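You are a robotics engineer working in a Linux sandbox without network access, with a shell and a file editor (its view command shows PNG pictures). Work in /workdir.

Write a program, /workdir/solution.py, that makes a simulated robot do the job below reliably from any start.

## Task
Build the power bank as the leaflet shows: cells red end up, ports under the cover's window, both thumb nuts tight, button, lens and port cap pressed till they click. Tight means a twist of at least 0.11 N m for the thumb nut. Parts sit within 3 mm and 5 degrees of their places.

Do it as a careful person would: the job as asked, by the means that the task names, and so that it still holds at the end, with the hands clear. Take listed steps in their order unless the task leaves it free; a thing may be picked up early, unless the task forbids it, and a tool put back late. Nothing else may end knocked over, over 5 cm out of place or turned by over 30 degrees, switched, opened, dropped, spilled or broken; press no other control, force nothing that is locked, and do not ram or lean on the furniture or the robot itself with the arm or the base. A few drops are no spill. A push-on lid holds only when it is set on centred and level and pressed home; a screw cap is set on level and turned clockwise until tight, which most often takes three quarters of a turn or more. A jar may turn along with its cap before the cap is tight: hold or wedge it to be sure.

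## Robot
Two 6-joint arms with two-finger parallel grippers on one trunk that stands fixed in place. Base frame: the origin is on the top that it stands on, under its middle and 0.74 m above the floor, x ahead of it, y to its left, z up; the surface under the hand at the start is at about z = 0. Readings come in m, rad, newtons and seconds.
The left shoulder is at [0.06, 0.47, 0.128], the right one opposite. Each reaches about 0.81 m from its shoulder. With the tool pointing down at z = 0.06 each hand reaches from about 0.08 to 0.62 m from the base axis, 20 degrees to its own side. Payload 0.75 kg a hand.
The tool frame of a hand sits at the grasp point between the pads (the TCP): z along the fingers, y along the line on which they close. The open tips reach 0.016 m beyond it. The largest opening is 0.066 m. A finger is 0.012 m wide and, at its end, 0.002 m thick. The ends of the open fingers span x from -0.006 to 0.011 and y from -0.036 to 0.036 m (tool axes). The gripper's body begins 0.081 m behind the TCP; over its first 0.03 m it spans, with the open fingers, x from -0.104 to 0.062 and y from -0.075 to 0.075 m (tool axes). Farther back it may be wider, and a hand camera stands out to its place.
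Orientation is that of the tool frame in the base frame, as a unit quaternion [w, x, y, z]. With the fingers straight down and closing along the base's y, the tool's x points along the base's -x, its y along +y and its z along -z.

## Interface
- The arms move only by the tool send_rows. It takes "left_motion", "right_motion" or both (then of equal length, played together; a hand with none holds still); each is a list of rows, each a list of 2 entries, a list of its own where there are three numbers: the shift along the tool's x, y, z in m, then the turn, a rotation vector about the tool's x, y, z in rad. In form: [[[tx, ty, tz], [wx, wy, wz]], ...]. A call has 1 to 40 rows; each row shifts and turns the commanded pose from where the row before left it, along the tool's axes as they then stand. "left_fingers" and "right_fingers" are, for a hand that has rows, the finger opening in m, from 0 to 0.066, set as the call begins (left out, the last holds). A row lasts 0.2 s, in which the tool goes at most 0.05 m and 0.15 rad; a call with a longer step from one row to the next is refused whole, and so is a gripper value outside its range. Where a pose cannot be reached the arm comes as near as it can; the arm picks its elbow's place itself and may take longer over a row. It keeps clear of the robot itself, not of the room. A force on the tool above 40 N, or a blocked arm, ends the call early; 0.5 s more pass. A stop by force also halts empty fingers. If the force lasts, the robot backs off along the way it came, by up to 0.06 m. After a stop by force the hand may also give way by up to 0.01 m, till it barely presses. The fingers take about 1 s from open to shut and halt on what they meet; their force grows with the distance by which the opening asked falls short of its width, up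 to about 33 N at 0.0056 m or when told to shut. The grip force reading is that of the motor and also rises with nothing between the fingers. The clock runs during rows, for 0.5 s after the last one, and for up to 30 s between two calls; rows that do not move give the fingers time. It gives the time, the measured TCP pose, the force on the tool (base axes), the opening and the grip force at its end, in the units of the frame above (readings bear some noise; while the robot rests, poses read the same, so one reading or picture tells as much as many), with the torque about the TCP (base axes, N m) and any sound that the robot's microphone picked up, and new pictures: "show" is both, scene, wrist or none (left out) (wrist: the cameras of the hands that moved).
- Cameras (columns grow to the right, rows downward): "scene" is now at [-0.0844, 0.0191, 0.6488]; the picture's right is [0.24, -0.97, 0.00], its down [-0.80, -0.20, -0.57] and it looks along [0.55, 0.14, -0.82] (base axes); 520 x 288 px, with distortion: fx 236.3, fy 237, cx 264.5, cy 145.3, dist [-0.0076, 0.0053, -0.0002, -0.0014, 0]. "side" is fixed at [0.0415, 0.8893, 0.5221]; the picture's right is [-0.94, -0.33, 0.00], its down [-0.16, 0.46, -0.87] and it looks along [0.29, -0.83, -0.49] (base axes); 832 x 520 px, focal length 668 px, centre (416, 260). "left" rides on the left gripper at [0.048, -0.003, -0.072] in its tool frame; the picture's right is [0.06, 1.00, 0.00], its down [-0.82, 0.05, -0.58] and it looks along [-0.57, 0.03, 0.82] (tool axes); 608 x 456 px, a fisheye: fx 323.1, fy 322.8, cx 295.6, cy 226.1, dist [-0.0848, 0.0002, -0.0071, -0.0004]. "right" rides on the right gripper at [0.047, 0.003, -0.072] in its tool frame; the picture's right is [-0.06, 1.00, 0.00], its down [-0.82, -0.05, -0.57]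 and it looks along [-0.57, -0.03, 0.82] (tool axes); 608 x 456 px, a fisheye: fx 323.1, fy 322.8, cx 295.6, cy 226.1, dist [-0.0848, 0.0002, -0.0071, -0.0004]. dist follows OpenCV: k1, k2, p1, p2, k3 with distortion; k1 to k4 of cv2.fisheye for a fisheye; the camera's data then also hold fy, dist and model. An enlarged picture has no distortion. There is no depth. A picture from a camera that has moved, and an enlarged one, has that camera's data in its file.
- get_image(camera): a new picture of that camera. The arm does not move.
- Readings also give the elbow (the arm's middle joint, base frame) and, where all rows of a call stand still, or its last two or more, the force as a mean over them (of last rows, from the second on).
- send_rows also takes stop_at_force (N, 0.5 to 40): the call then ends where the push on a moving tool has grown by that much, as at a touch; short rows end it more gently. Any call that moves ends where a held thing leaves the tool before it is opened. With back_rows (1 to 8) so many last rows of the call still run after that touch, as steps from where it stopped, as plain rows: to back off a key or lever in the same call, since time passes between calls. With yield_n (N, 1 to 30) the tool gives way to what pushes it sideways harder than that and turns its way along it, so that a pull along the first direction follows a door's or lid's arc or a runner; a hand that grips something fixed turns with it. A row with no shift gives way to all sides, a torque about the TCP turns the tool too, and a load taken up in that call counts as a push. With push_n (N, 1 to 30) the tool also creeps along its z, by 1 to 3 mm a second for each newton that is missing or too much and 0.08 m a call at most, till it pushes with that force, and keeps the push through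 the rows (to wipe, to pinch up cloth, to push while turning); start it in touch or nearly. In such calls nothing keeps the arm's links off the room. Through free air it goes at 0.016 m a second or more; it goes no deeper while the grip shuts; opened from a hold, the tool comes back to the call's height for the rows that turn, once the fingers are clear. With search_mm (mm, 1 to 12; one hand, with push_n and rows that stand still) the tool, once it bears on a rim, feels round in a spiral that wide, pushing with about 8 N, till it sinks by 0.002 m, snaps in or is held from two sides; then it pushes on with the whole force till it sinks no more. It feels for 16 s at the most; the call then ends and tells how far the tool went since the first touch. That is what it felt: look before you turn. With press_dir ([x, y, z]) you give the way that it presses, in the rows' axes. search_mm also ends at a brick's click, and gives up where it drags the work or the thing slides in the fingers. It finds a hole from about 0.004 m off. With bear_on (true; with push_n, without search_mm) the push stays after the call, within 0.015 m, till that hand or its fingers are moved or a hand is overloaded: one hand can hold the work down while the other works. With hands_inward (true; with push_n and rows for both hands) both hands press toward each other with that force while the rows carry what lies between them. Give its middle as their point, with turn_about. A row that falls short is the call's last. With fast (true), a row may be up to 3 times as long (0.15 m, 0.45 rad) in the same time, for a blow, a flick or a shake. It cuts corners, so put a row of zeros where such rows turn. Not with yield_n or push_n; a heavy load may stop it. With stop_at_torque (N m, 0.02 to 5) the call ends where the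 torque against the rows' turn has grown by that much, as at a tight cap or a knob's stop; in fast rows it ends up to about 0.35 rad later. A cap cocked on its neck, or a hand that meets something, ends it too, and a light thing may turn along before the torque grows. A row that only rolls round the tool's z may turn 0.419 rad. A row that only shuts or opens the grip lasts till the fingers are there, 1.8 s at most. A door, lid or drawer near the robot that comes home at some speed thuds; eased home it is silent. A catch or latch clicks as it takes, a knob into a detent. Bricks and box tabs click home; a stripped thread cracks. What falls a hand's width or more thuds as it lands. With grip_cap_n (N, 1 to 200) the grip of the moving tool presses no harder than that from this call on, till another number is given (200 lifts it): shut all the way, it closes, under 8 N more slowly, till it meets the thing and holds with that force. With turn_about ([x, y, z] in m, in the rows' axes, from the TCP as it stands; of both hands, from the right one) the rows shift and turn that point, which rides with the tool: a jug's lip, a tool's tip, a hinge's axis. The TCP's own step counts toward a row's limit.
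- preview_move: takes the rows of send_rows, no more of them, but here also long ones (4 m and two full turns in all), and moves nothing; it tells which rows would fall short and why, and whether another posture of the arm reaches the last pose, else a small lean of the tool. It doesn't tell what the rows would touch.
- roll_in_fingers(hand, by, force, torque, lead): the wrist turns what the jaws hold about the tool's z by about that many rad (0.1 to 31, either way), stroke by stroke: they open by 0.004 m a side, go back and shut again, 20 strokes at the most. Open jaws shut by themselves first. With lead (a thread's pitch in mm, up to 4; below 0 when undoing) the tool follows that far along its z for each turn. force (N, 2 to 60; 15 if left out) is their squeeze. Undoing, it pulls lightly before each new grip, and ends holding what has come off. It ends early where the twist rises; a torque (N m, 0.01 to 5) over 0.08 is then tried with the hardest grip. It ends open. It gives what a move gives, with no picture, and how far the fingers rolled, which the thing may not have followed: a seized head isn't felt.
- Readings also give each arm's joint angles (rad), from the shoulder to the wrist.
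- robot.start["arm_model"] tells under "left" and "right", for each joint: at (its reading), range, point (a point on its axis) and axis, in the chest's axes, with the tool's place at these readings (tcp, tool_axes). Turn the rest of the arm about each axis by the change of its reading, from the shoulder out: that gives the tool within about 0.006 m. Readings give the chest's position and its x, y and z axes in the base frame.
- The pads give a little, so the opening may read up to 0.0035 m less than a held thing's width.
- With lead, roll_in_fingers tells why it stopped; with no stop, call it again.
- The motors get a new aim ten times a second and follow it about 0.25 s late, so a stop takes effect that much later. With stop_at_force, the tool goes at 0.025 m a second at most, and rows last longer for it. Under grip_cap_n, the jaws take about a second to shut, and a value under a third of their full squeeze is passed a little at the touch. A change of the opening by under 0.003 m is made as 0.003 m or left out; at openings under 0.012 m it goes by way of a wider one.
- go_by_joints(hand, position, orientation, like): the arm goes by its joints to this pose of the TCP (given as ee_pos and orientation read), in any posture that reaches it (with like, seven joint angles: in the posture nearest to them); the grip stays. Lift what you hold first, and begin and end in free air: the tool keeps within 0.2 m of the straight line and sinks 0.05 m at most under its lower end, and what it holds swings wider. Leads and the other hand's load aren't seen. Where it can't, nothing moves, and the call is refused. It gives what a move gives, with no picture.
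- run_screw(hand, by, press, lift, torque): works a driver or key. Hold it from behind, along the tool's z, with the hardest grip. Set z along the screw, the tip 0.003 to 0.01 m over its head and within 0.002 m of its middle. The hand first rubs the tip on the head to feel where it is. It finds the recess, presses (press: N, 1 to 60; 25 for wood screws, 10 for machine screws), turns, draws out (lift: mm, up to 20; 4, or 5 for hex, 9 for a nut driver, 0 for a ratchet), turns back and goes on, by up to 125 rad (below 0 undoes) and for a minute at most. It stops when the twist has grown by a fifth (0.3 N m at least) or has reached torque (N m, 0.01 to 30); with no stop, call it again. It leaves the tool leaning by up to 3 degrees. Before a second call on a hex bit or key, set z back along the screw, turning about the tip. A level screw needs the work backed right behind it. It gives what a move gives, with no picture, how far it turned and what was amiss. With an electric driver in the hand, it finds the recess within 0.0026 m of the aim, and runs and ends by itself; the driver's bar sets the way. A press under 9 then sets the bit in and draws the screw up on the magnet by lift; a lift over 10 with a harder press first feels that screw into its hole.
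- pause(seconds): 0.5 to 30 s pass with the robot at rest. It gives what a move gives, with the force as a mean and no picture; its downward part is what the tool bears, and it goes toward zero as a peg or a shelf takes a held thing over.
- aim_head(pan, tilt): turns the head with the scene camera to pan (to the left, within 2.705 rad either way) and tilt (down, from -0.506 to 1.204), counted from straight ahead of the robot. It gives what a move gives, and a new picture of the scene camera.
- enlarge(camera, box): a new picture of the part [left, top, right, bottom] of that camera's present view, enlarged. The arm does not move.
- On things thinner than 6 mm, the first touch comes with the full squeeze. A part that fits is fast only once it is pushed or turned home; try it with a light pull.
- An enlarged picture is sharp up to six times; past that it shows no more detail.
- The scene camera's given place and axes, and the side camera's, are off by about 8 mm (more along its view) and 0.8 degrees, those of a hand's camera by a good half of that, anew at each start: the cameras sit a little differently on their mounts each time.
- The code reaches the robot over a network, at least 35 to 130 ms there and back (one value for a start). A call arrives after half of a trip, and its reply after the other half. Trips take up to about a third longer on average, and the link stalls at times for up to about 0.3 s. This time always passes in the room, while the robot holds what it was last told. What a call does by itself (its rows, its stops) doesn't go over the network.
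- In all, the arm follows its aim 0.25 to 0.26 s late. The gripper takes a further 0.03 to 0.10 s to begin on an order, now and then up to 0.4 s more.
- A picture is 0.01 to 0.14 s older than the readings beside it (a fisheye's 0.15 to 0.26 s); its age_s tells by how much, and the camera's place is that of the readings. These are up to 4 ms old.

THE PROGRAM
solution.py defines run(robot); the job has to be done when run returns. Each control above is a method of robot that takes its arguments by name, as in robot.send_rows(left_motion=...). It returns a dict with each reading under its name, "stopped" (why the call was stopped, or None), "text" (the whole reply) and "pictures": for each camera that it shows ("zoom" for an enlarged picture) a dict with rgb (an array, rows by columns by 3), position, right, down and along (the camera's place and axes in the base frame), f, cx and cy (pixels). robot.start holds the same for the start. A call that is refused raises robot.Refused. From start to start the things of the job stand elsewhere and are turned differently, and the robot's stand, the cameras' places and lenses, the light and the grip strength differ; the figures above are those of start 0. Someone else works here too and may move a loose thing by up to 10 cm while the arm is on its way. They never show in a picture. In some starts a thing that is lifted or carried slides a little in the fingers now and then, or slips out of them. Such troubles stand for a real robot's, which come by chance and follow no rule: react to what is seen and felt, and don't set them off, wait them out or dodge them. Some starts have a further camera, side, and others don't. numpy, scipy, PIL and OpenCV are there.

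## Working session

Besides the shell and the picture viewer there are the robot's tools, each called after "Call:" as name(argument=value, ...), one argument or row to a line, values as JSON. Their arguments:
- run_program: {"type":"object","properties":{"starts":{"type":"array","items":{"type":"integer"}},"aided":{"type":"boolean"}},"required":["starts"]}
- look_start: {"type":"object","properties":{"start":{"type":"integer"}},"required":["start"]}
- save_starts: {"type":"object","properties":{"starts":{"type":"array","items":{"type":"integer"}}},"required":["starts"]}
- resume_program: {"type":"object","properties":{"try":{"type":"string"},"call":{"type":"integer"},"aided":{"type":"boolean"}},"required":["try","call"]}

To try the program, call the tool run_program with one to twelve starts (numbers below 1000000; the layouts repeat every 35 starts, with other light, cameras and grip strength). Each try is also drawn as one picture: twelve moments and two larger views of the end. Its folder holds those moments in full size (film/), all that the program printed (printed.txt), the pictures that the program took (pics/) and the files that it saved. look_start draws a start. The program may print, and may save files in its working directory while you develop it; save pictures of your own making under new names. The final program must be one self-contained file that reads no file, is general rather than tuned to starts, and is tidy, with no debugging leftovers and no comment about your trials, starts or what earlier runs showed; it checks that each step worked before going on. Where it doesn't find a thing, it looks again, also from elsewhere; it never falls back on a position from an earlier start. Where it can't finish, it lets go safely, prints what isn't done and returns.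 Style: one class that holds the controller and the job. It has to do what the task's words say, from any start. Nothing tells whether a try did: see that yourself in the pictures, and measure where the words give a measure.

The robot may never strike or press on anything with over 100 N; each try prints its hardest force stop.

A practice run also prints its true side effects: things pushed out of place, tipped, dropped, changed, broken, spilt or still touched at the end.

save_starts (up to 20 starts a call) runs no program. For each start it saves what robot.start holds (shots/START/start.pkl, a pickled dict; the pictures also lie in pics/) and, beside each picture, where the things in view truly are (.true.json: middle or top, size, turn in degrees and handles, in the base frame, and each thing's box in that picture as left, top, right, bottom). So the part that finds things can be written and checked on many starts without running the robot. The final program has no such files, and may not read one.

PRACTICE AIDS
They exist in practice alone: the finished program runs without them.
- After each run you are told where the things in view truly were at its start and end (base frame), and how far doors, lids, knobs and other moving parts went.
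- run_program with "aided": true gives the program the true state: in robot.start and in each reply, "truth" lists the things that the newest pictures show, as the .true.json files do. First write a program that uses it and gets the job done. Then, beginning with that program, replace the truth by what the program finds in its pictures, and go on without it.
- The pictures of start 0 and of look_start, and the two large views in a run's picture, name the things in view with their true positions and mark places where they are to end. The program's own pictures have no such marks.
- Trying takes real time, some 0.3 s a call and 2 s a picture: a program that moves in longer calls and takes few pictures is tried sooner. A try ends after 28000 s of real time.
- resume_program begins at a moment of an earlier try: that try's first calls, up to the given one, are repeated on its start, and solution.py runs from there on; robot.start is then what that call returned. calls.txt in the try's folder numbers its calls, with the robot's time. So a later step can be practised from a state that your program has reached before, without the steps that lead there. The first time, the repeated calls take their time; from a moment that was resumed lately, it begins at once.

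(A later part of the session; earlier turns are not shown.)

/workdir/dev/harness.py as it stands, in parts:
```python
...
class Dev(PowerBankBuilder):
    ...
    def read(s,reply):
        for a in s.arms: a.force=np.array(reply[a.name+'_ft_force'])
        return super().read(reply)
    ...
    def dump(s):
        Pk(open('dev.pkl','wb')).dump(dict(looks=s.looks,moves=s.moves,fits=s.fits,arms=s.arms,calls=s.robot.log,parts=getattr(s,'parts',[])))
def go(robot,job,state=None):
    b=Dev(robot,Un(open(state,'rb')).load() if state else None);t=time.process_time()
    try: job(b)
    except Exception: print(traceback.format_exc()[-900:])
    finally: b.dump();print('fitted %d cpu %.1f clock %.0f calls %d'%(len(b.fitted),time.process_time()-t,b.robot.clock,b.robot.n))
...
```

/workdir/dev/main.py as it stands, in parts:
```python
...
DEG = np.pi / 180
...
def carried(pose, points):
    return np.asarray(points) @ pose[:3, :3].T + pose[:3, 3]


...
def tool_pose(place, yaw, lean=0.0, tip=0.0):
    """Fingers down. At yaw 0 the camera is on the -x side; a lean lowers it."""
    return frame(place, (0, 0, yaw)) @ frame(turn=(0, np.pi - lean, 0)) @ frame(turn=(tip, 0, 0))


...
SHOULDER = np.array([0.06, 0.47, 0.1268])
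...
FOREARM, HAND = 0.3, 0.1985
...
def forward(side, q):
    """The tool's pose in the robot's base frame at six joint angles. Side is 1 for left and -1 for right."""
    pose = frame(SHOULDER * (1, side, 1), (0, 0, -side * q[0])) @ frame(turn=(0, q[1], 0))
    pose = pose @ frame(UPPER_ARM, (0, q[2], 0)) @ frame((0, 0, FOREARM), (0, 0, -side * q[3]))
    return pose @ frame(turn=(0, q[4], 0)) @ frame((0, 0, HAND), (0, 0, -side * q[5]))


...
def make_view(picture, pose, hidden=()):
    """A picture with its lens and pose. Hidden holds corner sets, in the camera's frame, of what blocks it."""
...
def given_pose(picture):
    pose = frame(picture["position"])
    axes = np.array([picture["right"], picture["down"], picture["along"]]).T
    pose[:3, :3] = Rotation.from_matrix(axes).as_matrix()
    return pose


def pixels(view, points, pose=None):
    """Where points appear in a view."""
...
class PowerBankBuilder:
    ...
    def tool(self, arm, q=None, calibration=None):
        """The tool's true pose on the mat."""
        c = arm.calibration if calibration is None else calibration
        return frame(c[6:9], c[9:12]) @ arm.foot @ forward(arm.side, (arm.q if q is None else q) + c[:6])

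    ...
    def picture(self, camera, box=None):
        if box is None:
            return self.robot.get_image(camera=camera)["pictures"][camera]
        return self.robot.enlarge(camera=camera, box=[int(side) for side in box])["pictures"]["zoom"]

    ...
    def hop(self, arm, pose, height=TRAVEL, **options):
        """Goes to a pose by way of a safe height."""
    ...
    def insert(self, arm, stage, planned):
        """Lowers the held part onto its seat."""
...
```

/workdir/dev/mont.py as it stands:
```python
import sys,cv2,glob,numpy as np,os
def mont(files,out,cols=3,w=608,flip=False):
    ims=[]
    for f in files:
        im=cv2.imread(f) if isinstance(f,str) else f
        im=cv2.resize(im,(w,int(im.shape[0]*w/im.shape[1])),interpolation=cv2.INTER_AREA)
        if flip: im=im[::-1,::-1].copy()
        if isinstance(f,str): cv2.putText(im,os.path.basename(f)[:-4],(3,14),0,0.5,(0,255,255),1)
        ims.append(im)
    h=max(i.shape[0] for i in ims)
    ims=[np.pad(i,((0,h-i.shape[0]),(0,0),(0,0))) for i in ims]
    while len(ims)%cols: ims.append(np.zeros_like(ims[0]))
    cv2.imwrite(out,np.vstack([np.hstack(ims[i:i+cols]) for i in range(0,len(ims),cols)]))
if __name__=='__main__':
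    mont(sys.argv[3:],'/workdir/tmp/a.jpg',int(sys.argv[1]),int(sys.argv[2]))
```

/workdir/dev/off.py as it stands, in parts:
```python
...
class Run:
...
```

Call:
run_program(
  starts=[140,141,142,143,144,145],
)

```text
start 140: the program ran to its end; ended at 2390 s after 1647 calls; force stops 0; side effects: none; picture: runs/065_start140/film.png
truly, at the start (base frame, m): cell cage middle [0.456, 0.183, 0.028], turned -122.0 degrees; cell middle [0.264, 0.478, 0.041], turned 172.0 degrees; cell middle [0.248, 0.39, 0.041], turned -90.0 degrees; cell middle [0.248, 0.34, 0.041], turned -90.0 degrees; cell middle [0.248, 0.29, 0.041], turned -90.0 degrees; cell middle [0.3, 0.44, 0.041], turned -90.0 degrees; cell middle [0.3, 0.39, 0.041], turned -90.0 degrees; cell middle [0.3, 0.34, 0.041], turned -90.0 degrees; cell middle [0.3, 0.29, 0.041], turned -90.0 degrees; contact plate middle [0.251, 0.01, 0.022], turned -90.0 degrees; spacer middle [0.325, -0.149, 0.006], turned -97.0 degrees; spacer middle [0.215, -0.084, 0.014], turned 175.0 degrees; charger board middle [0.331, 0.01, 0.026], turned -90.0 degrees; orange case middle [0.413, 0.405, 0.054], turned -90.0 degrees; top cover middle [0.418, 0.01, 0.026], turned -90.0 degrees; thumb nut middle [0.241, -0.15, 0.009], turned -64.0 degrees
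truly, at the end (base frame, m): cell cage middle [0.308, 0.171, 0.036], turned -90.0 degrees; cell middle [0.318, 0.203, 0.049], turned 106.0 degrees; cell middle [0.319, 0.182, 0.049], turned -150.0 degrees; cell middle [0.233, 0.339, 0.047], turned -99.0 degrees; cell middle [0.318, 0.139, 0.049], turned -165.0 degrees; cell middle [0.298, 0.139, 0.049], turned -109.0 degrees; cell middle [0.319, 0.161, 0.049], turned -164.0 degrees; cell middle [0.297, 0.16, 0.049], turned -37.0 degrees; cell middle [0.297, 0.181, 0.049], turned -125.0 degrees; contact plate middle [0.292, 0.066, 0.018], turned -70.0 degrees; spacer middle [0.325, -0.149, 0.006], turned -97.0 degrees; spacer middle [0.215, -0.084, 0.014], turned 175.0 degrees; charger board middle [0.35, 0.012, 0.026], turned -93.0 degrees; orange case middle [0.413, 0.405, 0.054], turned -90.0 degrees; top cover middle [0.418, 0.01, 0.026], turned -90.0 degrees; thumb nut middle [0.241, -0.15, 0.009], turned -64.0 degrees
2 cell  f0.3>cell(342 309 17 t90)
4 cell  f0.0>
5 cell  f0.0>cell(301 259 17 t90)
6 cell  [634 rs did not close on it]
8 cell  [926 it is not to be seen] [981 it is not to be seen] [1081 it is not to be seen] [1172 it is not to be seen] [1264 it is not to be seen] FAILED
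9 plate  f0.4>plat(285 62 19 t19) [1332 rs did not close on it] [1435 rs did not close on it] [1540 rs did not close on it] [1644 rs did not close on it] FAILED
fitted 9 cpu 281.4 clock 2390 calls 1647

start 141: the program ran to its end; ended at 2793 s after 1837 calls; force stops 19, the hardest at 59 N; side effects: none; picture: runs/065_start141/film.png
truly, at the start (base frame, m): cell cage middle [0.454, 0.25, 0.028], turned 118.0 degrees; cell middle [0.229, 0.468, 0.041], turned -143.0 degrees; cell middle [0.248, 0.39, 0.041], turned -90.0 degrees; cell middle [0.248, 0.34, 0.041], turned -90.0 degrees; cell middle [0.248, 0.29, 0.041], turned -90.0 degrees; cell middle [0.3, 0.44, 0.041], turned -90.0 degrees; cell middle [0.3, 0.39, 0.041], turned -90.0 degrees; cell middle [0.3, 0.34, 0.041], turned -90.0 degrees; cell middle [0.3, 0.29, 0.041], turned -90.0 degrees; contact plate middle [0.251, 0.01, 0.022], turned -90.0 degrees; spacer middle [0.212, -0.12, 0.014], turned 58.0 degrees; spacer middle [0.26, -0.106, 0.014], turned -40.0 degrees; charger board middle [0.331, 0.01, 0.026], turned -90.0 degrees; orange case middle [0.413, 0.405, 0.054], turned -90.0 degrees; top cover middle [0.418, 0.01, 0.026], turned -90.0 degrees; thumb nut middle [0.308, -0.15, 0.007], turned -61.0 degrees
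truly, at the end (base frame, m): cell cage middle [0.308, 0.169, 0.036], turned -91.0 degrees; cell middle [0.298, 0.159, 0.048], turned -34.0 degrees; cell middle [0.298, 0.201, 0.048], turned 1.0 degrees; cell middle [0.319, 0.18, 0.048], turned -147.0 degrees; cell middle [0.319, 0.138, 0.048], turned -168.0 degrees; cell middle [0.298, 0.18, 0.048], turned -34.0 degrees; cell middle [0.319, 0.201, 0.048], turned -125.0 degrees; cell middle [0.297, 0.138, 0.048], turned -83.0 degrees; cell middle [0.319, 0.159, 0.048], turned -146.0 degrees; contact plate middle [0.308, 0.169, 0.083], turned -91.0 degrees; charger board middle [0.308, 0.169, 0.103], turned -91.0 degrees; orange case middle [0.308, 0.169, 0.062], turned -91.0 degrees; top cover middle [0.308, 0.169, 0.113], turned -91.0 degrees; thumb nut middle [0.307, 0.117, 0.119], turned -127.0 degrees; thumb nut middle [0.309, 0.221, 0.119], turned 105.0 degrees; button cap middle [0.308, 0.157, 0.119], turned -93.0 degrees
1 cell  [199 ped out of the fingers]
4 cell  f0.0>cell(359 483 16 t78)
7 cell  [564 d does not get over it] [629 rs did not close on it]
8 cell  f0.7>cell(372 231 17 t90) [862 ped out of the fingers] [966 it is not to be seen] jam jam jam
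9 plate  f0.1>plat(254 20 22 t0)
19 port cap  f0.0>port(437 99 16 t0)
fitted 20 cpu 247.6 clock 2793 calls 1837

start 142: the program ran to its end; ended at 2127 s after 1485 calls; force stops 0; side effects: bank cell0 on the floor; picture: runs/065_start142/film.png
truly, at the start (base frame, m): cell cage middle [0.404, 0.213, 0.028], turned 177.0 degrees; cell middle [0.248, 0.44, 0.041], turned -90.0 degrees; cell middle [0.248, 0.39, 0.041], turned -90.0 degrees; cell middle [0.248, 0.34, 0.041], turned -90.0 degrees; cell middle [0.248, 0.29, 0.041], turned -90.0 degrees; cell middle [0.3, 0.44, 0.041], turned -90.0 degrees; cell middle [0.3, 0.39, 0.041], turned -90.0 degrees; cell middle [0.3, 0.34, 0.041], turned -90.0 degrees; cell middle [0.342, 0.291, 0.041], turned 179.0 degrees; contact plate middle [0.251, 0.01, 0.022], turned -90.0 degrees; spacer middle [0.29, -0.136, 0.014], turned 154.0 degrees; spacer middle [0.212, -0.114, 0.014], turned 161.0 degrees; charger board middle [0.331, 0.01, 0.026], turned -90.0 degrees; orange case middle [0.451, 0.405, 0.054], turned 107.0 degrees; top cover middle [0.418, 0.01, 0.026], turned -90.0 degrees; thumb nut middle [0.209, -0.076, 0.015], turned -87.0 degrees
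truly, at the end (base frame, m): cell cage middle [0.307, 0.17, 0.036], turned 90.0 degrees; cell middle [0.324, 0.928, -0.731], turned 144.0 degrees; cell middle [0.318, 0.202, 0.049], turned -124.0 degrees; cell middle [0.297, 0.139, 0.049], turned -84.0 degrees; cell middle [0.318, 0.138, 0.049], turned -167.0 degrees; cell middle [0.318, 0.181, 0.049], turned -172.0 degrees; cell middle [0.318, 0.16, 0.049], turned -159.0 degrees; cell middle [0.321, 0.31, 0.026], turned -30.0 degrees; cell middle [0.297, 0.16, 0.049], turned -125.0 degrees; contact plate middle [0.251, 0.01, 0.022], turned -90.0 degrees; spacer middle [0.29, -0.136, 0.014], turned 154.0 degrees; spacer middle [0.212, -0.114, 0.014], turned 161.0 degrees; charger board middle [0.331, 0.01, 0.026], turned -90.0 degrees; orange case middle [0.451, 0.405, 0.054], turned 107.0 degrees; top cover middle [0.418, 0.01, 0.026], turned -90.0 degrees; thumb nut middle [0.209, -0.076, 0.015], turned -87.0 degrees
0 cage  f0.4>cage(423 269 28 t0)
1 cell  f0.1>
4 cell  f0.8>cell(367 323 17 t90)
7 cell  [717 it is not to be seen] [782 it is not to be seen] [893 it is not to be seen] [1003 it is not to be seen] [1114 it is not to be seen] FAILED
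8 cell  [1122 it is not to be seen] [1187 it is not to be seen] [1286 it is not to be seen] [1385 it is not to be seen] [1484 it is not to be seen] FAILED
fitted 8 cpu 212.6 clock 2127 calls 1485

start 143: the program ran to its end; ended at 2874 s after 1869 calls; force stops 1, the hardest at 43 N; side effects: none; picture: runs/065_start143/film.png
truly, at the start (base frame, m): cell cage middle [0.418, 0.32, 0.028], turned -90.0 degrees; cell middle [0.248, 0.49, 0.041], turned -90.0 degrees; cell middle [0.248, 0.44, 0.041], turned -90.0 degrees; cell middle [0.248, 0.39, 0.041], turned -90.0 degrees; cell middle [0.248, 0.34, 0.041], turned -90.0 degrees; cell middle [0.3, 0.49, 0.041], turned -90.0 degrees; cell middle [0.3, 0.44, 0.041], turned -90.0 degrees; cell middle [0.3, 0.39, 0.041], turned -90.0 degrees; cell middle [0.297, 0.304, 0.041], turned 79.0 degrees; contact plate middle [0.251, 0.06, 0.022], turned -90.0 degrees; spacer middle [0.337, -0.098, 0.006], turned -16.0 degrees; spacer middle [0.329, -0.053, 0.014], turned -91.0 degrees; charger board middle [0.331, 0.06, 0.026], turned -90.0 degrees; orange case middle [0.413, 0.455, 0.054], turned -90.0 degrees; top cover middle [0.418, 0.06, 0.026], turned -90.0 degrees; thumb nut middle [0.264, -0.077, 0.015], turned 41.0 degrees
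truly, at the end (base frame, m): cell cage middle [0.307, 0.221, 0.036], turned -91.0 degrees; cell middle [0.318, 0.252, 0.048], turned -162.0 degrees; cell middle [0.317, 0.21, 0.048], turned -168.0 degrees; cell middle [0.318, 0.231, 0.048], turned -168.0 degrees; cell middle [0.297, 0.211, 0.048], turned -106.0 degrees; cell middle [0.296, 0.189, 0.048], turned -127.0 degrees; cell middle [0.317, 0.189, 0.048], turned 162.0 degrees; cell middle [0.297, 0.231, 0.048], turned -84.0 degrees; cell middle [0.297, 0.252, 0.048], turned -31.0 degrees; contact plate middle [0.308, 0.221, 0.083], turned -91.0 degrees; spacer middle [0.307, 0.168, 0.091], turned -65.0 degrees; spacer middle [0.308, 0.272, 0.091], turned 115.0 degrees; charger board middle [0.307, 0.221, 0.103], turned -91.0 degrees; orange case middle [0.307, 0.22, 0.062], turned -91.0 degrees; top cover middle [0.308, 0.22, 0.113], turned -91.0 degrees; thumb nut middle [0.307, 0.168, 0.119], turned 92.0 degrees
3 cell  f0.0>cell(300 340 40 t0)
7 cell  f0.0>cell(300 340 40 t0),thum(264 -127 14 t0)
8 cell  f0.0>cell(262 235 17 t90)
9 plate  jam jam jam jam jam jam [735 it does not go in]
10 spacer  f0.0>thum(264 -127 14 t0),spac(328 -105 14 t0)
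13 case  f0.0>case(412 409 54 t0)
15 thumb nut  [1108 nger where it was seen] f0.3>thum(324 85 17 t90)
17 button  f0.3>butt(384 -111 14 t180)
19 port cap  f0.5>port(366 166 16 t0)
fitted 20 cpu 255.9 clock 2874 calls 1869

start 144: the program ran to its end; ended at 3007 s after 1972 calls; force stops 1, the hardest at 46 N; side effects: none; picture: runs/065_start144/film.png
truly, at the start (base frame, m): cell cage middle [0.418, 0.27, 0.028], turned -90.0 degrees; cell middle [0.248, 0.44, 0.041], turned -90.0 degrees; cell middle [0.248, 0.39, 0.041], turned -90.0 degrees; cell middle [0.214, 0.327, 0.041], turned 3.0 degrees; cell middle [0.224, 0.279, 0.041], turned -63.0 degrees; cell middle [0.3, 0.44, 0.041], turned -90.0 degrees; cell middle [0.3, 0.39, 0.041], turned -90.0 degrees; cell middle [0.3, 0.34, 0.041], turned -90.0 degrees; cell middle [0.289, 0.271, 0.041], turned 90.0 degrees; contact plate middle [0.251, 0.01, 0.022], turned -90.0 degrees; spacer middle [0.337, -0.085, 0.014], turned 3.0 degrees; spacer middle [0.226, -0.148, 0.006], turned -120.0 degrees; charger board middle [0.331, 0.01, 0.026], turned -90.0 degrees; orange case middle [0.413, 0.405, 0.054], turned -90.0 degrees; top cover middle [0.418, 0.01, 0.026], turned -90.0 degrees; thumb nut middle [0.297, -0.135, 0.015], turned -8.0 degrees
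truly, at the end (base frame, m): cell cage middle [0.309, 0.169, 0.036], turned -90.0 degrees; cell middle [0.319, 0.158, 0.048], turned -169.0 degrees; cell middle [0.298, 0.158, 0.048], turned -169.0 degrees; cell middle [0.32, 0.18, 0.048], turned -54.0 degrees; cell middle [0.32, 0.2, 0.048], turned -79.0 degrees; cell middle [0.298, 0.137, 0.048], turned -110.0 degrees; cell middle [0.279, 0.399, 0.029], turned -124.0 degrees; cell middle [0.298, 0.179, 0.048], turned 33.0 degrees; cell middle [0.319, 0.137, 0.048], turned 7.0 degrees; contact plate middle [0.308, 0.169, 0.083], turned -90.0 degrees; spacer middle [0.309, 0.221, 0.091], turned -158.0 degrees; spacer middle [0.308, 0.117, 0.091], turned -176.0 degrees; charger board middle [0.308, 0.169, 0.103], turned -91.0 degrees; orange case middle [0.308, 0.169, 0.062], turned -91.0 degrees; top cover middle [0.308, 0.169, 0.113], turned -90.0 degrees; thumb nut middle [0.309, 0.221, 0.119], turned 14.0 degrees
1 cell  f0.0>cell(244 391 40 t0)
2 cell  f0.5>cell(330 292 17 t90)
3 cell  f0.5>cell(218 310 17 t90)
7 cell  f0.8>cell(162 316 9 t90)
8 cell  [829 it is not to be seen] [884 it is not to be seen] [984 it is not to be seen] [1083 it is not to be seen] [1182 it is not to be seen] FAILED
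14 cover  f0.0>cove(418 11 22 t0)
15 thumb nut  f0.8>thum(295 -76 17 t90)
19 port cap  f0.0>port(463 120 16 t0)
fitted 20 cpu 224.6 clock 3007 calls 1972

start 145: the program ran to its end; ended at 2190 s after 1512 calls; force stops 18, the hardest at 64 N; side effects: none; picture: runs/065_start145/film.png
truly, at the start (base frame, m): cell cage middle [0.418, 0.27, 0.028], turned -90.0 degrees; cell middle [0.215, 0.432, 0.041], turned 95.0 degrees; cell middle [0.248, 0.39, 0.041], turned -90.0 degrees; cell middle [0.248, 0.34, 0.041], turned -90.0 degrees; cell middle [0.285, 0.263, 0.041], turned -109.0 degrees; cell middle [0.3, 0.44, 0.041], turned -90.0 degrees; cell middle [0.3, 0.39, 0.041], turned -90.0 degrees; cell middle [0.3, 0.34, 0.041], turned -90.0 degrees; cell middle [0.329, 0.26, 0.041], turned 176.0 degrees; contact plate middle [0.251, 0.01, 0.022], turned -90.0 degrees; spacer middle [0.225, -0.074, 0.014], turned -112.0 degrees; spacer middle [0.209, -0.115, 0.014], turned 72.0 degrees; charger board middle [0.331, 0.01, 0.026], turned -90.0 degrees; orange case middle [0.413, 0.405, 0.054], turned -90.0 degrees; top cover middle [0.418, 0.01, 0.026], turned -90.0 degrees; thumb nut middle [0.305, -0.127, 0.015], turned 5.0 degrees
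truly, at the end (base frame, m): cell cage middle [0.309, 0.169, 0.036], turned -89.0 degrees; cell middle [0.319, 0.159, 0.048], turned 10.0 degrees; cell middle [0.319, 0.138, 0.048], turned 168.0 degrees; cell middle [0.298, 0.159, 0.048], turned 42.0 degrees; cell middle [0.297, 0.2, 0.048], turned 2.0 degrees; cell middle [0.319, 0.18, 0.048], turned -168.0 degrees; cell middle [0.297, 0.18, 0.048], turned -38.0 degrees; cell middle [0.318, 0.201, 0.048], turned -121.0 degrees; cell middle [0.298, 0.137, 0.048], turned -135.0 degrees; contact plate middle [0.308, 0.169, 0.083], turned -89.0 degrees; spacer middle [0.308, 0.221, 0.091], turned -23.0 degrees; spacer middle [0.309, 0.117, 0.091], turned 71.0 degrees; charger board middle [0.309, 0.169, 0.103], turned -89.0 degrees; orange case middle [0.473, 0.404, 0.054], turned -89.0 degrees; top cover middle [0.418, 0.01, 0.026], turned -90.0 degrees; thumb nut middle [0.305, -0.127, 0.015], turned 5.0 degrees
3 cell  f0.7>cell(275 298 17 t90),cell(328 279 17 t90)
4 cell  f0.0>cell(305 363 17 t90)
7 cell  [614 d does not get over it] [687 d does not get over it]
9 plate  f0.0>plat(251 12 22 t0)
13 case  [1108 ped out of the fingers] [1181 it is not to be seen] [1296 it is not to be seen] [1411 it is not to be seen] [1511 o room for the fingers] FAILED
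fitted 13 cpu 254.5 clock 2190 calls 1512
```

```bash
cd /workdir; cat dev/show.sh; L(){ awk -v a=$2 -v b=$3 '{n=$1; gsub(/[^0-9]/,"",n)} n+0>=a && n+0<=b' runs/065_start$1/log.txt | grep -v "identify\|  level\|nudge" | cut -c1-190; }; echo 145; L 145 596 700 | grep -v "^[0-9]* mat"; echo; echo 141;  L 141 545 632| grep -v "^[0-9]* mat"
```

```text
awk -v a=$2 -v b=$3 '$1+0>=a && $1+0<=b' /workdir/runs/$1/log.txt | grep -v -E "${5:-nudge|level|line }" | cut -c1-${4:-200}
145
601 PLAN left cell shift 3.6 alpha 58 [222.4  566.81   9.04] [360. 300.   8.] tilts 32 58
  [602] stopped: stopped in row 17 (left hand): the force on the tool passed its limit at 64 N (the readings are from after the stop); the commanded pose is now the me
605 measure cell [ 0.18  0.46 -0.74 -0.45 -0.78  1.57] 0.96 1.0
  [606] stopped: stopped in row 3 (left hand): the force on the tool passed its limit at 47 N (the readings are from after the stop); the commanded pose is now the mea
607 line 0 [-6.28  1.89 -0.21] 23.9
  [608] stopped: stopped in row 4 (left hand): the force on the tool passed its limit at 64 N (the readings are from after the stop); the commanded pose is now the mea
608 line 1 [ 2.51  1.23 -0.17] 17.7
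  [609] stopped: stopped in row 4 (left hand): the force on the tool passed its limit at 48 N (the readings are from after the stop); the commanded pose is now the mea
609 line 2 [ 4.18  0.72 -0.16] 16.2
  [610] stopped: stopped in row 4 (left hand): the force on the tool passed its limit at 50 N (the readings are from after the stop); the commanded pose is now the mea
610 line 3 [ 4.26  0.38 -0.13] 16.3
  [611] stopped: stopped in row 4 (left hand): the force on the tool passed its limit at 42 N (the readings are from after the stop); the commanded pose is now the mea
611 line 4 [ 4.59  0.06 -0.12] 15.8
  [612] stopped: stopped in row 4 (left hand): the force on the tool passed its limit at 42 N (the readings are from after the stop); the commanded pose is now the mea
612 line 5 [ 4.47 -0.55 -0.09] 15.7
  [613] stopped: stopped in row 4 (left hand): the force on the tool passed its limit at 40 N (the readings are from after the stop); the commanded pose is now the mea
613 line 6 [ 5.15  0.2  -0.12] 17.4
  [614] stopped: stopped in row 4 (left hand): the force on the tool passed its limit at 46 N (the readings are from after the stop); the commanded pose is now the mea
614 line 7 [ 5.49 -1.33 -0.05] 15.4
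614 MISHAP the hand does not get over it
673 survey case 414 406 54 y-0 t0; cover 418 10 22 y0 t0; plate 251 10 22 y-0 t0; board 331 10 20 y-0 t0; cell 275 298 17 y-161 t90; cell 250 551 9 y59 t90; port cap 374 192 16 y137 t0; butt
673 PLAN left cell shift 3.5 alpha 50 [222.15 567.34   9.04] [360. 300.   8.] tilts 40 50
  [675] stopped: stopped in row 12 (left hand): the force on the tool passed its limit at 64 N (the readings are from after the stop); the commanded pose is now the me
678 measure cell [ 0.28  0.11 -0.91 -1.38 -2.35  0.64] 0.97 1.0
  [679] stopped: stopped in row 3 (left hand): the force on the tool passed its limit at 49 N (the readings are from after the stop); the commanded pose is now the mea
680 line 0 [-23.86   5.71  -0.16] 48.4
  [681] stopped: stopped in row 3 (left hand): the force on the tool passed its limit at 48 N (the readings are from after the stop); the commanded pose is now the mea
681 line 1 [-14.93   4.66  -0.14] 42.7
  [682] stopped: stopped in row 3 (left hand): the force on the tool passed its limit at 46 N (the readings are from after the stop); the commanded pose is now the mea
682 line 2 [-12.5    4.49  -0.13] 40.4
  [683] stopped: stopped in row 3 (left hand): the force on the tool passed its limit at 55 N (the readings are from after the stop); the commanded pose is now the mea
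683 line 3 [-8.22  3.88 -0.09] 37.2
  [684] stopped: stopped in row 3 (left hand): the force on the tool passed its limit at 46 N (the readings are from after the stop); the commanded pose is now the mea
684 line 4 [-6.11  3.73 -0.08] 35.4
  [685] stopped: stopped in row 3 (left hand): the force on the tool passed its limit at 48 N (the readings are from after the stop); the commanded pose is now the mea
685 line 5 [-3.47  3.48 -0.05] 33.2
  [686] stopped: stopped in row 3 (left hand): the force on the tool passed its limit at 62 N (the readings are from after the stop); the commanded pose is now the mea
686 line 6 [-1.29  3.96 -0.04] 31.7
  [687] stopped: stopped in row 3 (left hand): the force on the tool passed its limit at 59 N (the readings are from after the stop); the commanded pose is now the mea
687 line 7 [ 0.69  2.96 -0.01] 29.4
687 MISHAP the hand does not get over it

141
551 PLAN left cell shift 3.6 alpha 58 [221.47 565.76   9.04] [410. 270.   8.] tilts 32 58
  [552] stopped: stopped in row 17 (left hand): the force on the tool passed its limit at 47 N (the readings are from after the stop); the commanded pose is now the me
555 measure cell [ 0.02  0.28 -0.96 -0.69 -1.22  1.29] 0.96 1.0
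  [556] stopped: stopped in row 3 (left hand): the force on the tool passed its limit at 40 N (the readings are from after the stop); the commanded pose is now the mea
557 line 0 [-9.2   2.62 -0.14] 25.4
  [558] stopped: stopped in row 4 (left hand): the force on the tool passed its limit at 47 N (the readings are from after the stop); the commanded pose is now the mea
558 line 1 [ 0.67  2.77 -0.16] 18.0
  [559] stopped: stopped in row 4 (left hand): the force on the tool passed its limit at 59 N (the readings are from after the stop); the commanded pose is now the mea
559 line 2 [ 2.45  2.88 -0.15] 16.7
  [560] stopped: stopped in row 4 (left hand): the force on the tool passed its limit at 52 N (the readings are from after the stop); the commanded pose is now the mea
560 line 3 [ 2.66  1.85 -0.12] 15.9
  [561] stopped: stopped in row 4 (left hand): the force on the tool passed its limit at 52 N (the readings are from after the stop); the commanded pose is now the mea
561 line 4 [ 3.02  1.42 -0.09] 15.8
  [562] stopped: stopped in row 4 (left hand): the force on the tool passed its limit at 42 N (the readings are from after the stop); the commanded pose is now the mea
562 line 5 [ 3.94  1.34 -0.09] 15.2
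  [563] stopped: stopped in row 4 (left hand): the force on the tool passed its limit at 40 N (the readings are from after the stop); the commanded pose is now the mea
563 line 6 [ 3.32  0.72 -0.09] 15.9
  [564] stopped: stopped in row 4 (left hand): the force on the tool passed its limit at 57 N (the readings are from after the stop); the commanded pose is now the mea
564 line 7 [ 4.74  0.32 -0.04] 14.3
564 MISHAP the hand does not get over it
614 survey case 415 405 54 y-2 t0; cover 418 10 22 y0 t0; plate 251 10 22 y-0 t0; board 331 10 21 y-0 t0; cell 264 367 17 y-92 t90; cell 249 550 9 y60 t90; port cap 438 99 16 y93 t0; button 
614 PLAN left cell shift 3.5 alpha 50 [221.04 565.78   9.04] [360. 300.   8.] tilts 40 50
  [615] stopped: stopped in row 23 (left hand): the force on the tool passed its limit at 50 N (the readings are from after the stop); the commanded pose is now the me
618 measure cell [ 0.27  0.53 -1.14  2.13  3.74  1.16] 0.99 1.0
  [619] stopped: stopped in row 3 (left hand): the force on the tool passed its limit at 47 N (the readings are from after the stop); the commanded pose is now the mea
620 line 0 [-20.64   0.61  -0.15] 49.5
  [621] stopped: stopped in row 3 (left hand): the force on the tool passed its limit at 52 N (the readings are from after the stop); the commanded pose is now the mea
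621 line 1 [-14.     0.34  -0.11] 42.5
  [622] stopped: stopped in row 3 (left hand): the force on the tool passed its limit at 47 N (the readings are from after the stop); the commanded pose is now the mea
622 line 2 [-10.21   0.53  -0.1 ] 39.7
  [623] stopped: stopped in row 3 (left hand): the force on the tool passed its limit at 47 N (the readings are from after the stop); the commanded pose is now the mea
623 line 3 [-7.27  0.3  -0.09] 36.9
  [624] stopped: stopped in row 3 (left hand): the force on the tool passed its limit at 56 N (the readings are from after the stop); the commanded pose is now the mea
624 line 4 [-3.57  0.05 -0.07] 33.9
  [625] stopped: stopped in row 3 (left hand): the force on the tool passed its limit at 46 N (the readings are from after the stop); the commanded pose is now the mea
625 line 5 [-2.62  0.28 -0.04] 32.9
  [626] stopped: stopped in row 3 (left hand): the force on the tool passed its limit at 45 N (the readings are from after the stop); the commanded pose is now the mea
626 line 6 [-1.3   0.18 -0.04] 31.5
  [627] stopped: stopped in row 3 (left hand): the force on the tool passed its limit at 47 N (the readings are from after the stop); the commanded pose is now the mea
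627 line 7 [-0.8   0.1  -0.03] 31.2
  [628] stopped: stopped in row 6 (left hand): the force on the tool passed its limit at 40 N (the readings are from after the stop); the commanded pose is now the mea
628 at grip [  18.95   13.78  -55.31  -51.47 -175.03  -19.97]
629 shut 0.0 [  18.97   13.73  -55.29  -50.96 -175.63  -20.13]
629 MISHAP the fingers did not close on it
```

```bash
cd /workdir; cat > dev/t89.py <<'EOF'
from off import *
import sys
for d in sorted(glob.glob('/workdir/runs/0[456]*_start*')):
    if not os.path.exists(d+'/dev.pkl') or int(d.split('/')[-1][:3])<44: continue
    try: r=Run(d)
    except Exception as e: continue
    last=-9
    for m in r.moves:
        if m['stopped'] and 'force' in m['stopped']:
            if m['n']-last>3:
                a=r.arm[m['arm']];T=r.b.tool(a,m['q']);w=forward(a.side,m['q'])@np.array([0,0,-HAND,1]);w=w[:3]-SHOULDER*(1,a.side,1)
                print(d[-12:],m['n'],m['arm'][0],'q',m['q'],'aim',m['aims'][-1],'F',m['force'],'tcp',(1000*T[:3,3]).round(),'wrist r %.3f z %.3f'%(np.hypot(*w[:2]),w[2]),m['stopped'].split('limit at ')[1][:4])
            last=m['n']
EOF
cd dev; python3 t89.py; python3 - <<'EOF'
from off import *
r=Run('065_start145')
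for c in r.calls:
    if c[0] in(602,608): print(c[3]['text'][:1200])
EOF
```

```text
/045_start42 923 l q [ 0.85  0.17  1.64  0.12  1.36 -0.73] aim [ 0.85  0.21  1.66  0.12  1.36 -0.72] F [ 2.  -1.3  1.1] tcp [307. 156. 141.] wrist r 0.400 z 0.214 40 N
/051_start97 947 l q [ 0.88  0.16  1.66  0.04  1.32 -0.66] aim [ 0.89  0.2   1.68  0.04  1.32 -0.65] F [ 0.3 -0.8  0.8] tcp [308. 158. 141.] wrist r 0.397 z 0.213 40 N
_start123457 1022 l q [ 0.98  0.33  1.42 -0.04  1.45 -0.58] aim [ 0.98  0.38  1.45 -0.04  1.44 -0.58] F [-1.4  1.1 -1.5] tcp [304. 155. 141.] wrist r 0.449 z 0.211 40 N
065_start141 552 l q [-0.04  0.01  2.23 -0.35  1.37 -0.45] aim [-0.03  0.08  2.25 -0.36  1.31 -0.4 ] F [-1.3  1.5  2.8] tcp [272. 541.  69.] wrist r 0.299 z 0.114 47 N
065_start141 556 l q [-0.04  0.01  2.24 -0.35  1.3  -0.43] aim [-0.03  0.07  2.28 -0.37  1.2  -0.36] F [-0.7 -0.8  2.3] tcp [281. 541.  62.] wrist r 0.296 z 0.112 40 N
065_start141 615 l q [ 0.01  0.06  2.14 -0.38  1.54 -0.42] aim [ 0.01  0.17  2.19 -0.39  1.41 -0.34] F [1.1 1.1 3.4] tcp [273. 537.  90.] wrist r 0.320 z 0.118 50 N
065_start141 619 l q [ 0.    0.06  2.14 -0.38  1.5  -0.42] aim [ 0.01  0.17  2.21 -0.4   1.31 -0.31] F [-1.8  0.6  0.1] tcp [279. 539.  85.] wrist r 0.319 z 0.119 47 N
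065_start143 654 l q [ 0.77  0.03  1.9   0.04  1.21 -0.76] aim [ 0.77  0.07  1.95  0.04  1.13 -0.76] F [-4.9  2.2 -3.9] tcp [308. 168. 122.] wrist r 0.349 z 0.194 43 N
065_start144 1831 l q [ 0.91  0.18  1.64 -0.01  1.33 -0.71] aim [ 0.91  0.24  1.68 -0.01  1.33 -0.71] F [-0.1  0.   2.7] tcp [307. 156. 141.] wrist r 0.402 z 0.212 46 N
065_start145 602 l q [-0.04  0.01  2.22 -0.33  1.37 -0.46] aim [-0.04  0.08  2.24 -0.33  1.32 -0.41] F [-5.   2.4  1.9] tcp [273. 541.  70.] wrist r 0.300 z 0.115 64 N
065_start145 606 l q [-0.05  0.01  2.24 -0.33  1.28 -0.46] aim [-0.04  0.07  2.27 -0.34  1.21 -0.38] F [ 1.1 -0.5  0.2] tcp [283. 542.  61.] wrist r 0.296 z 0.112 47 N
065_start145 675 l q [-0.02  0.06  2.15 -0.36  1.54 -0.43] aim [-0.    0.17  2.19 -0.37  1.42 -0.36] F [-4.1 -0.2 -0.5] tcp [271. 542.  89.] wrist r 0.318 z 0.118 64 N
065_start145 679 l q [-0.02  0.05  2.16 -0.37  1.49 -0.43] aim [ 0.    0.17  2.21 -0.37  1.32 -0.32] F [-4.3 -0.7  0.2] tcp [276. 544.  84.] wrist r 0.315 z 0.117 49 N
clock: 912.8
left_ee_pos: [0.2744, 0.5425, 0.0721]
left_orientation: [-0.256, 0.263, 0.926, 0.088]
left_ft_force: [-5.0, 2.4, 1.9]
left_ft_torque: [-0.6, -1.11, -0.15]
left_grip_width: 0.0279
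left_grasp_force: 0.1
left_joint angles: [-0.044, 0.014, 0.0, 2.22, -0.328, 1.372, -0.456]
left_elbow: [0.124, 0.4732, 0.4271]
right_ee_pos: [0.3222, -0.4288, 0.2387]
right_orientation: [0.029, -0.035, 0.998, -0.036]
right_ft_force: [0.3, 0.1, -0.1]
right_ft_torque: [0.02, 0.02, 0.0]
right_grip_width: 0.0659
right_grasp_force: 0.0
right_joint angles: [0.218, -0.34, 0.0, 1.888, -0.082, 1.55, 0.147]
right_elbow: [0.0169, -0.4789, 0.4311]
left joints allow a turn about the tool's z of: [2.443, -3.491]
chest position: [-0.0, -0.0, 0.128]
chest axes: [[1.0, -0.0001, 0.0001], [0.0001, 1.0, 0.0001], [-0.0001, -0.0001, 1.0]]
head pan, tilt: [0.25, 0.962]
stops so far: 1, the hardest at 64 N
stopped in row 17 (left hand): the force on the tool passed its limit at 64 N (the readings are from after the stop); the commanded pose is now the measured one
clock: 918.0
left_ee_pos: [0.2889, 0.5425, 0.0586]
left_orientation: [-0.202, 0.264, 0.938, 0.1]
left_ft_force: [0.1, -0.4, -0.7]
left_ft_torque: [-0.48, -1.0, -0.12]
left_grip_width: 0.0279
left_grasp_force: 0.0
left_joint angles: [-0.047, 0.007, 0.0, 2.248, -0.335, 1.239, -0.431]
left_elbow: [0.122, 0.4729, 0.428]
right_ee_pos: [0.3222, -0.4288, 0.2387]
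right_orientation: [0.029, -0.035, 0.998, -0.036]
right_ft_force: [-0.1, 0.3, 0.5]
right_ft_torque: [-0.03, -0.01, 0.02]
right_grip_width: 0.0659
right_grasp_force: 0.0
right_joint angles: [0.218, -0.34, 0.0, 1.888, -0.082, 1.55, 0.147]
right_elbow: [0.0169, -0.4789, 0.4311]
left joints allow a turn about the tool's z of: [2.618, -3.491]
chest position: [-0.0, -0.0, 0.128]
chest axes: [[1.0, -0.0001, 0.0001], [0.0001, 1.0, 0.0001], [-0.0001, -0.0001, 1.0]]
head pan, tilt: [0.25, 0.962]
stops so far: 3, the hardest at 64 N
stopped in row 4 (left hand): the force on the tool passed its limit at 64 N (the readings are from after the stop); the commanded pose is now the measured one
```

```bash
cd /workdir; cat > solution.py <<'EOF'
import sys; sys.path.insert(0,'/workdir/dev')
from harness import *
def job(b):
    a=b.left;out=[]
    for yaw,lean in((0,0),(-70,0),(-160,0),(20,0)):
        b.hop(a,tool_pose((.30,.36,.2),(yaw-20)*DEG if yaw else 0,lean),fingers=.028);b.read(b.robot.pause(seconds=.5))
        p=b.picture('side');v=make_view(p,given_pose(p));c=pixels(v,carried(b.tool(a),[(0,0,-.11)]))[0]
        box=np.clip([c[0]-220,c[1]-170,c[0]+220,c[1]+170],0,[832,520,832,520]);z=b.picture('side',box);out.append((z,b.tool(a)))
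    pickle.dump(out,open('hand.pkl','wb'))
def run(robot): go(robot,job)
EOF
```

```text
(no output)
```

Call:
run_program(
  starts=[0],
)

```text
start 0: the program ran to its end; ended at 19 s after 19 calls; force stops 0; side effects: none; picture: runs/066_start0/film.png
truly, at the start (base frame, m): cell cage middle [0.456, 0.183, 0.028], turned -122.0 degrees; cell middle [0.264, 0.478, 0.041], turned 172.0 degrees; cell middle [0.248, 0.39, 0.041], turned -90.0 degrees; cell middle [0.248, 0.34, 0.041], turned -90.0 degrees; cell middle [0.248, 0.29, 0.041], turned -90.0 degrees; cell middle [0.3, 0.44, 0.041], turned -90.0 degrees; cell middle [0.3, 0.39, 0.041], turned -90.0 degrees; cell middle [0.3, 0.34, 0.041], turned -90.0 degrees; cell middle [0.3, 0.29, 0.041], turned -90.0 degrees; contact plate middle [0.251, 0.01, 0.022], turned -90.0 degrees; spacer middle [0.325, -0.149, 0.006], turned -97.0 degrees; spacer middle [0.215, -0.084, 0.014], turned 175.0 degrees; charger board middle [0.331, 0.01, 0.026], turned -90.0 degrees; orange case middle [0.413, 0.405, 0.054], turned -90.0 degrees; top cover middle [0.418, 0.01, 0.026], turned -90.0 degrees; thumb nut middle [0.241, -0.15, 0.009], turned -64.0 degrees
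truly, at the end (base frame, m): cell cage middle [0.456, 0.183, 0.028], turned -122.0 degrees; cell middle [0.264, 0.478, 0.041], turned 172.0 degrees; cell middle [0.248, 0.39, 0.041], turned -90.0 degrees; cell middle [0.248, 0.34, 0.041], turned -90.0 degrees; cell middle [0.248, 0.29, 0.041], turned -90.0 degrees; cell middle [0.3, 0.44, 0.041], turned -90.0 degrees; cell middle [0.3, 0.39, 0.041], turned -90.0 degrees; cell middle [0.3, 0.34, 0.041], turned -90.0 degrees; cell middle [0.3, 0.29, 0.041], turned -90.0 degrees; contact plate middle [0.251, 0.01, 0.022], turned -90.0 degrees; spacer middle [0.325, -0.149, 0.006], turned -97.0 degrees; spacer middle [0.215, -0.084, 0.014], turned 175.0 degrees; charger board middle [0.331, 0.01, 0.026], turned -90.0 degrees; orange case middle [0.413, 0.405, 0.054], turned -90.0 degrees; top cover middle [0.418, 0.01, 0.026], turned -90.0 degrees; thumb nut middle [0.241, -0.15, 0.009], turned -64.0 degrees
fitted 0 cpu 0.3 clock 19 calls 19
```

```bash
cd /workdir; ls; ls runs | tail -12; wc -l src/*.py; ls runs/066_start0 runs/066_start0/pics
```

```text
dev
pics
runs
shots
solution.py
src
start0
tmp
060_start7028
061_start7025
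062_start7025
063_start7029
064_start7029
065_start140
065_start141
065_start142
065_start143
065_start144
065_start145
066_start0
   461 src/a_geom.py
   391 src/b_kit.py
   335 src/c_ctl.py
    93 src/d_find.py
   157 src/e_plan.py
   412 src/f_hand.py
  1849 total
runs/066_start0:
calls.txt
dev.pkl
film
film.png
hand.pkl
log.txt
pics
printed.txt
solution.py

runs/066_start0/pics:
000_left.json
000_left.png
000_right.json
000_right.png
000_scene.json
000_scene.png
000_side.json
000_side.png
001_left.json
001_left.png
002_right.json
002_right.png
006_side.json
006_side.png
007_zoom.json
007_zoom.png
011_side.json
011_side.png
012_zoom.json
012_zoom.png
016_side.json
016_side.png
017_zoom.json
017_zoom.png
021_side.json
021_side.png
022_zoom.json
022_zoom.png
```

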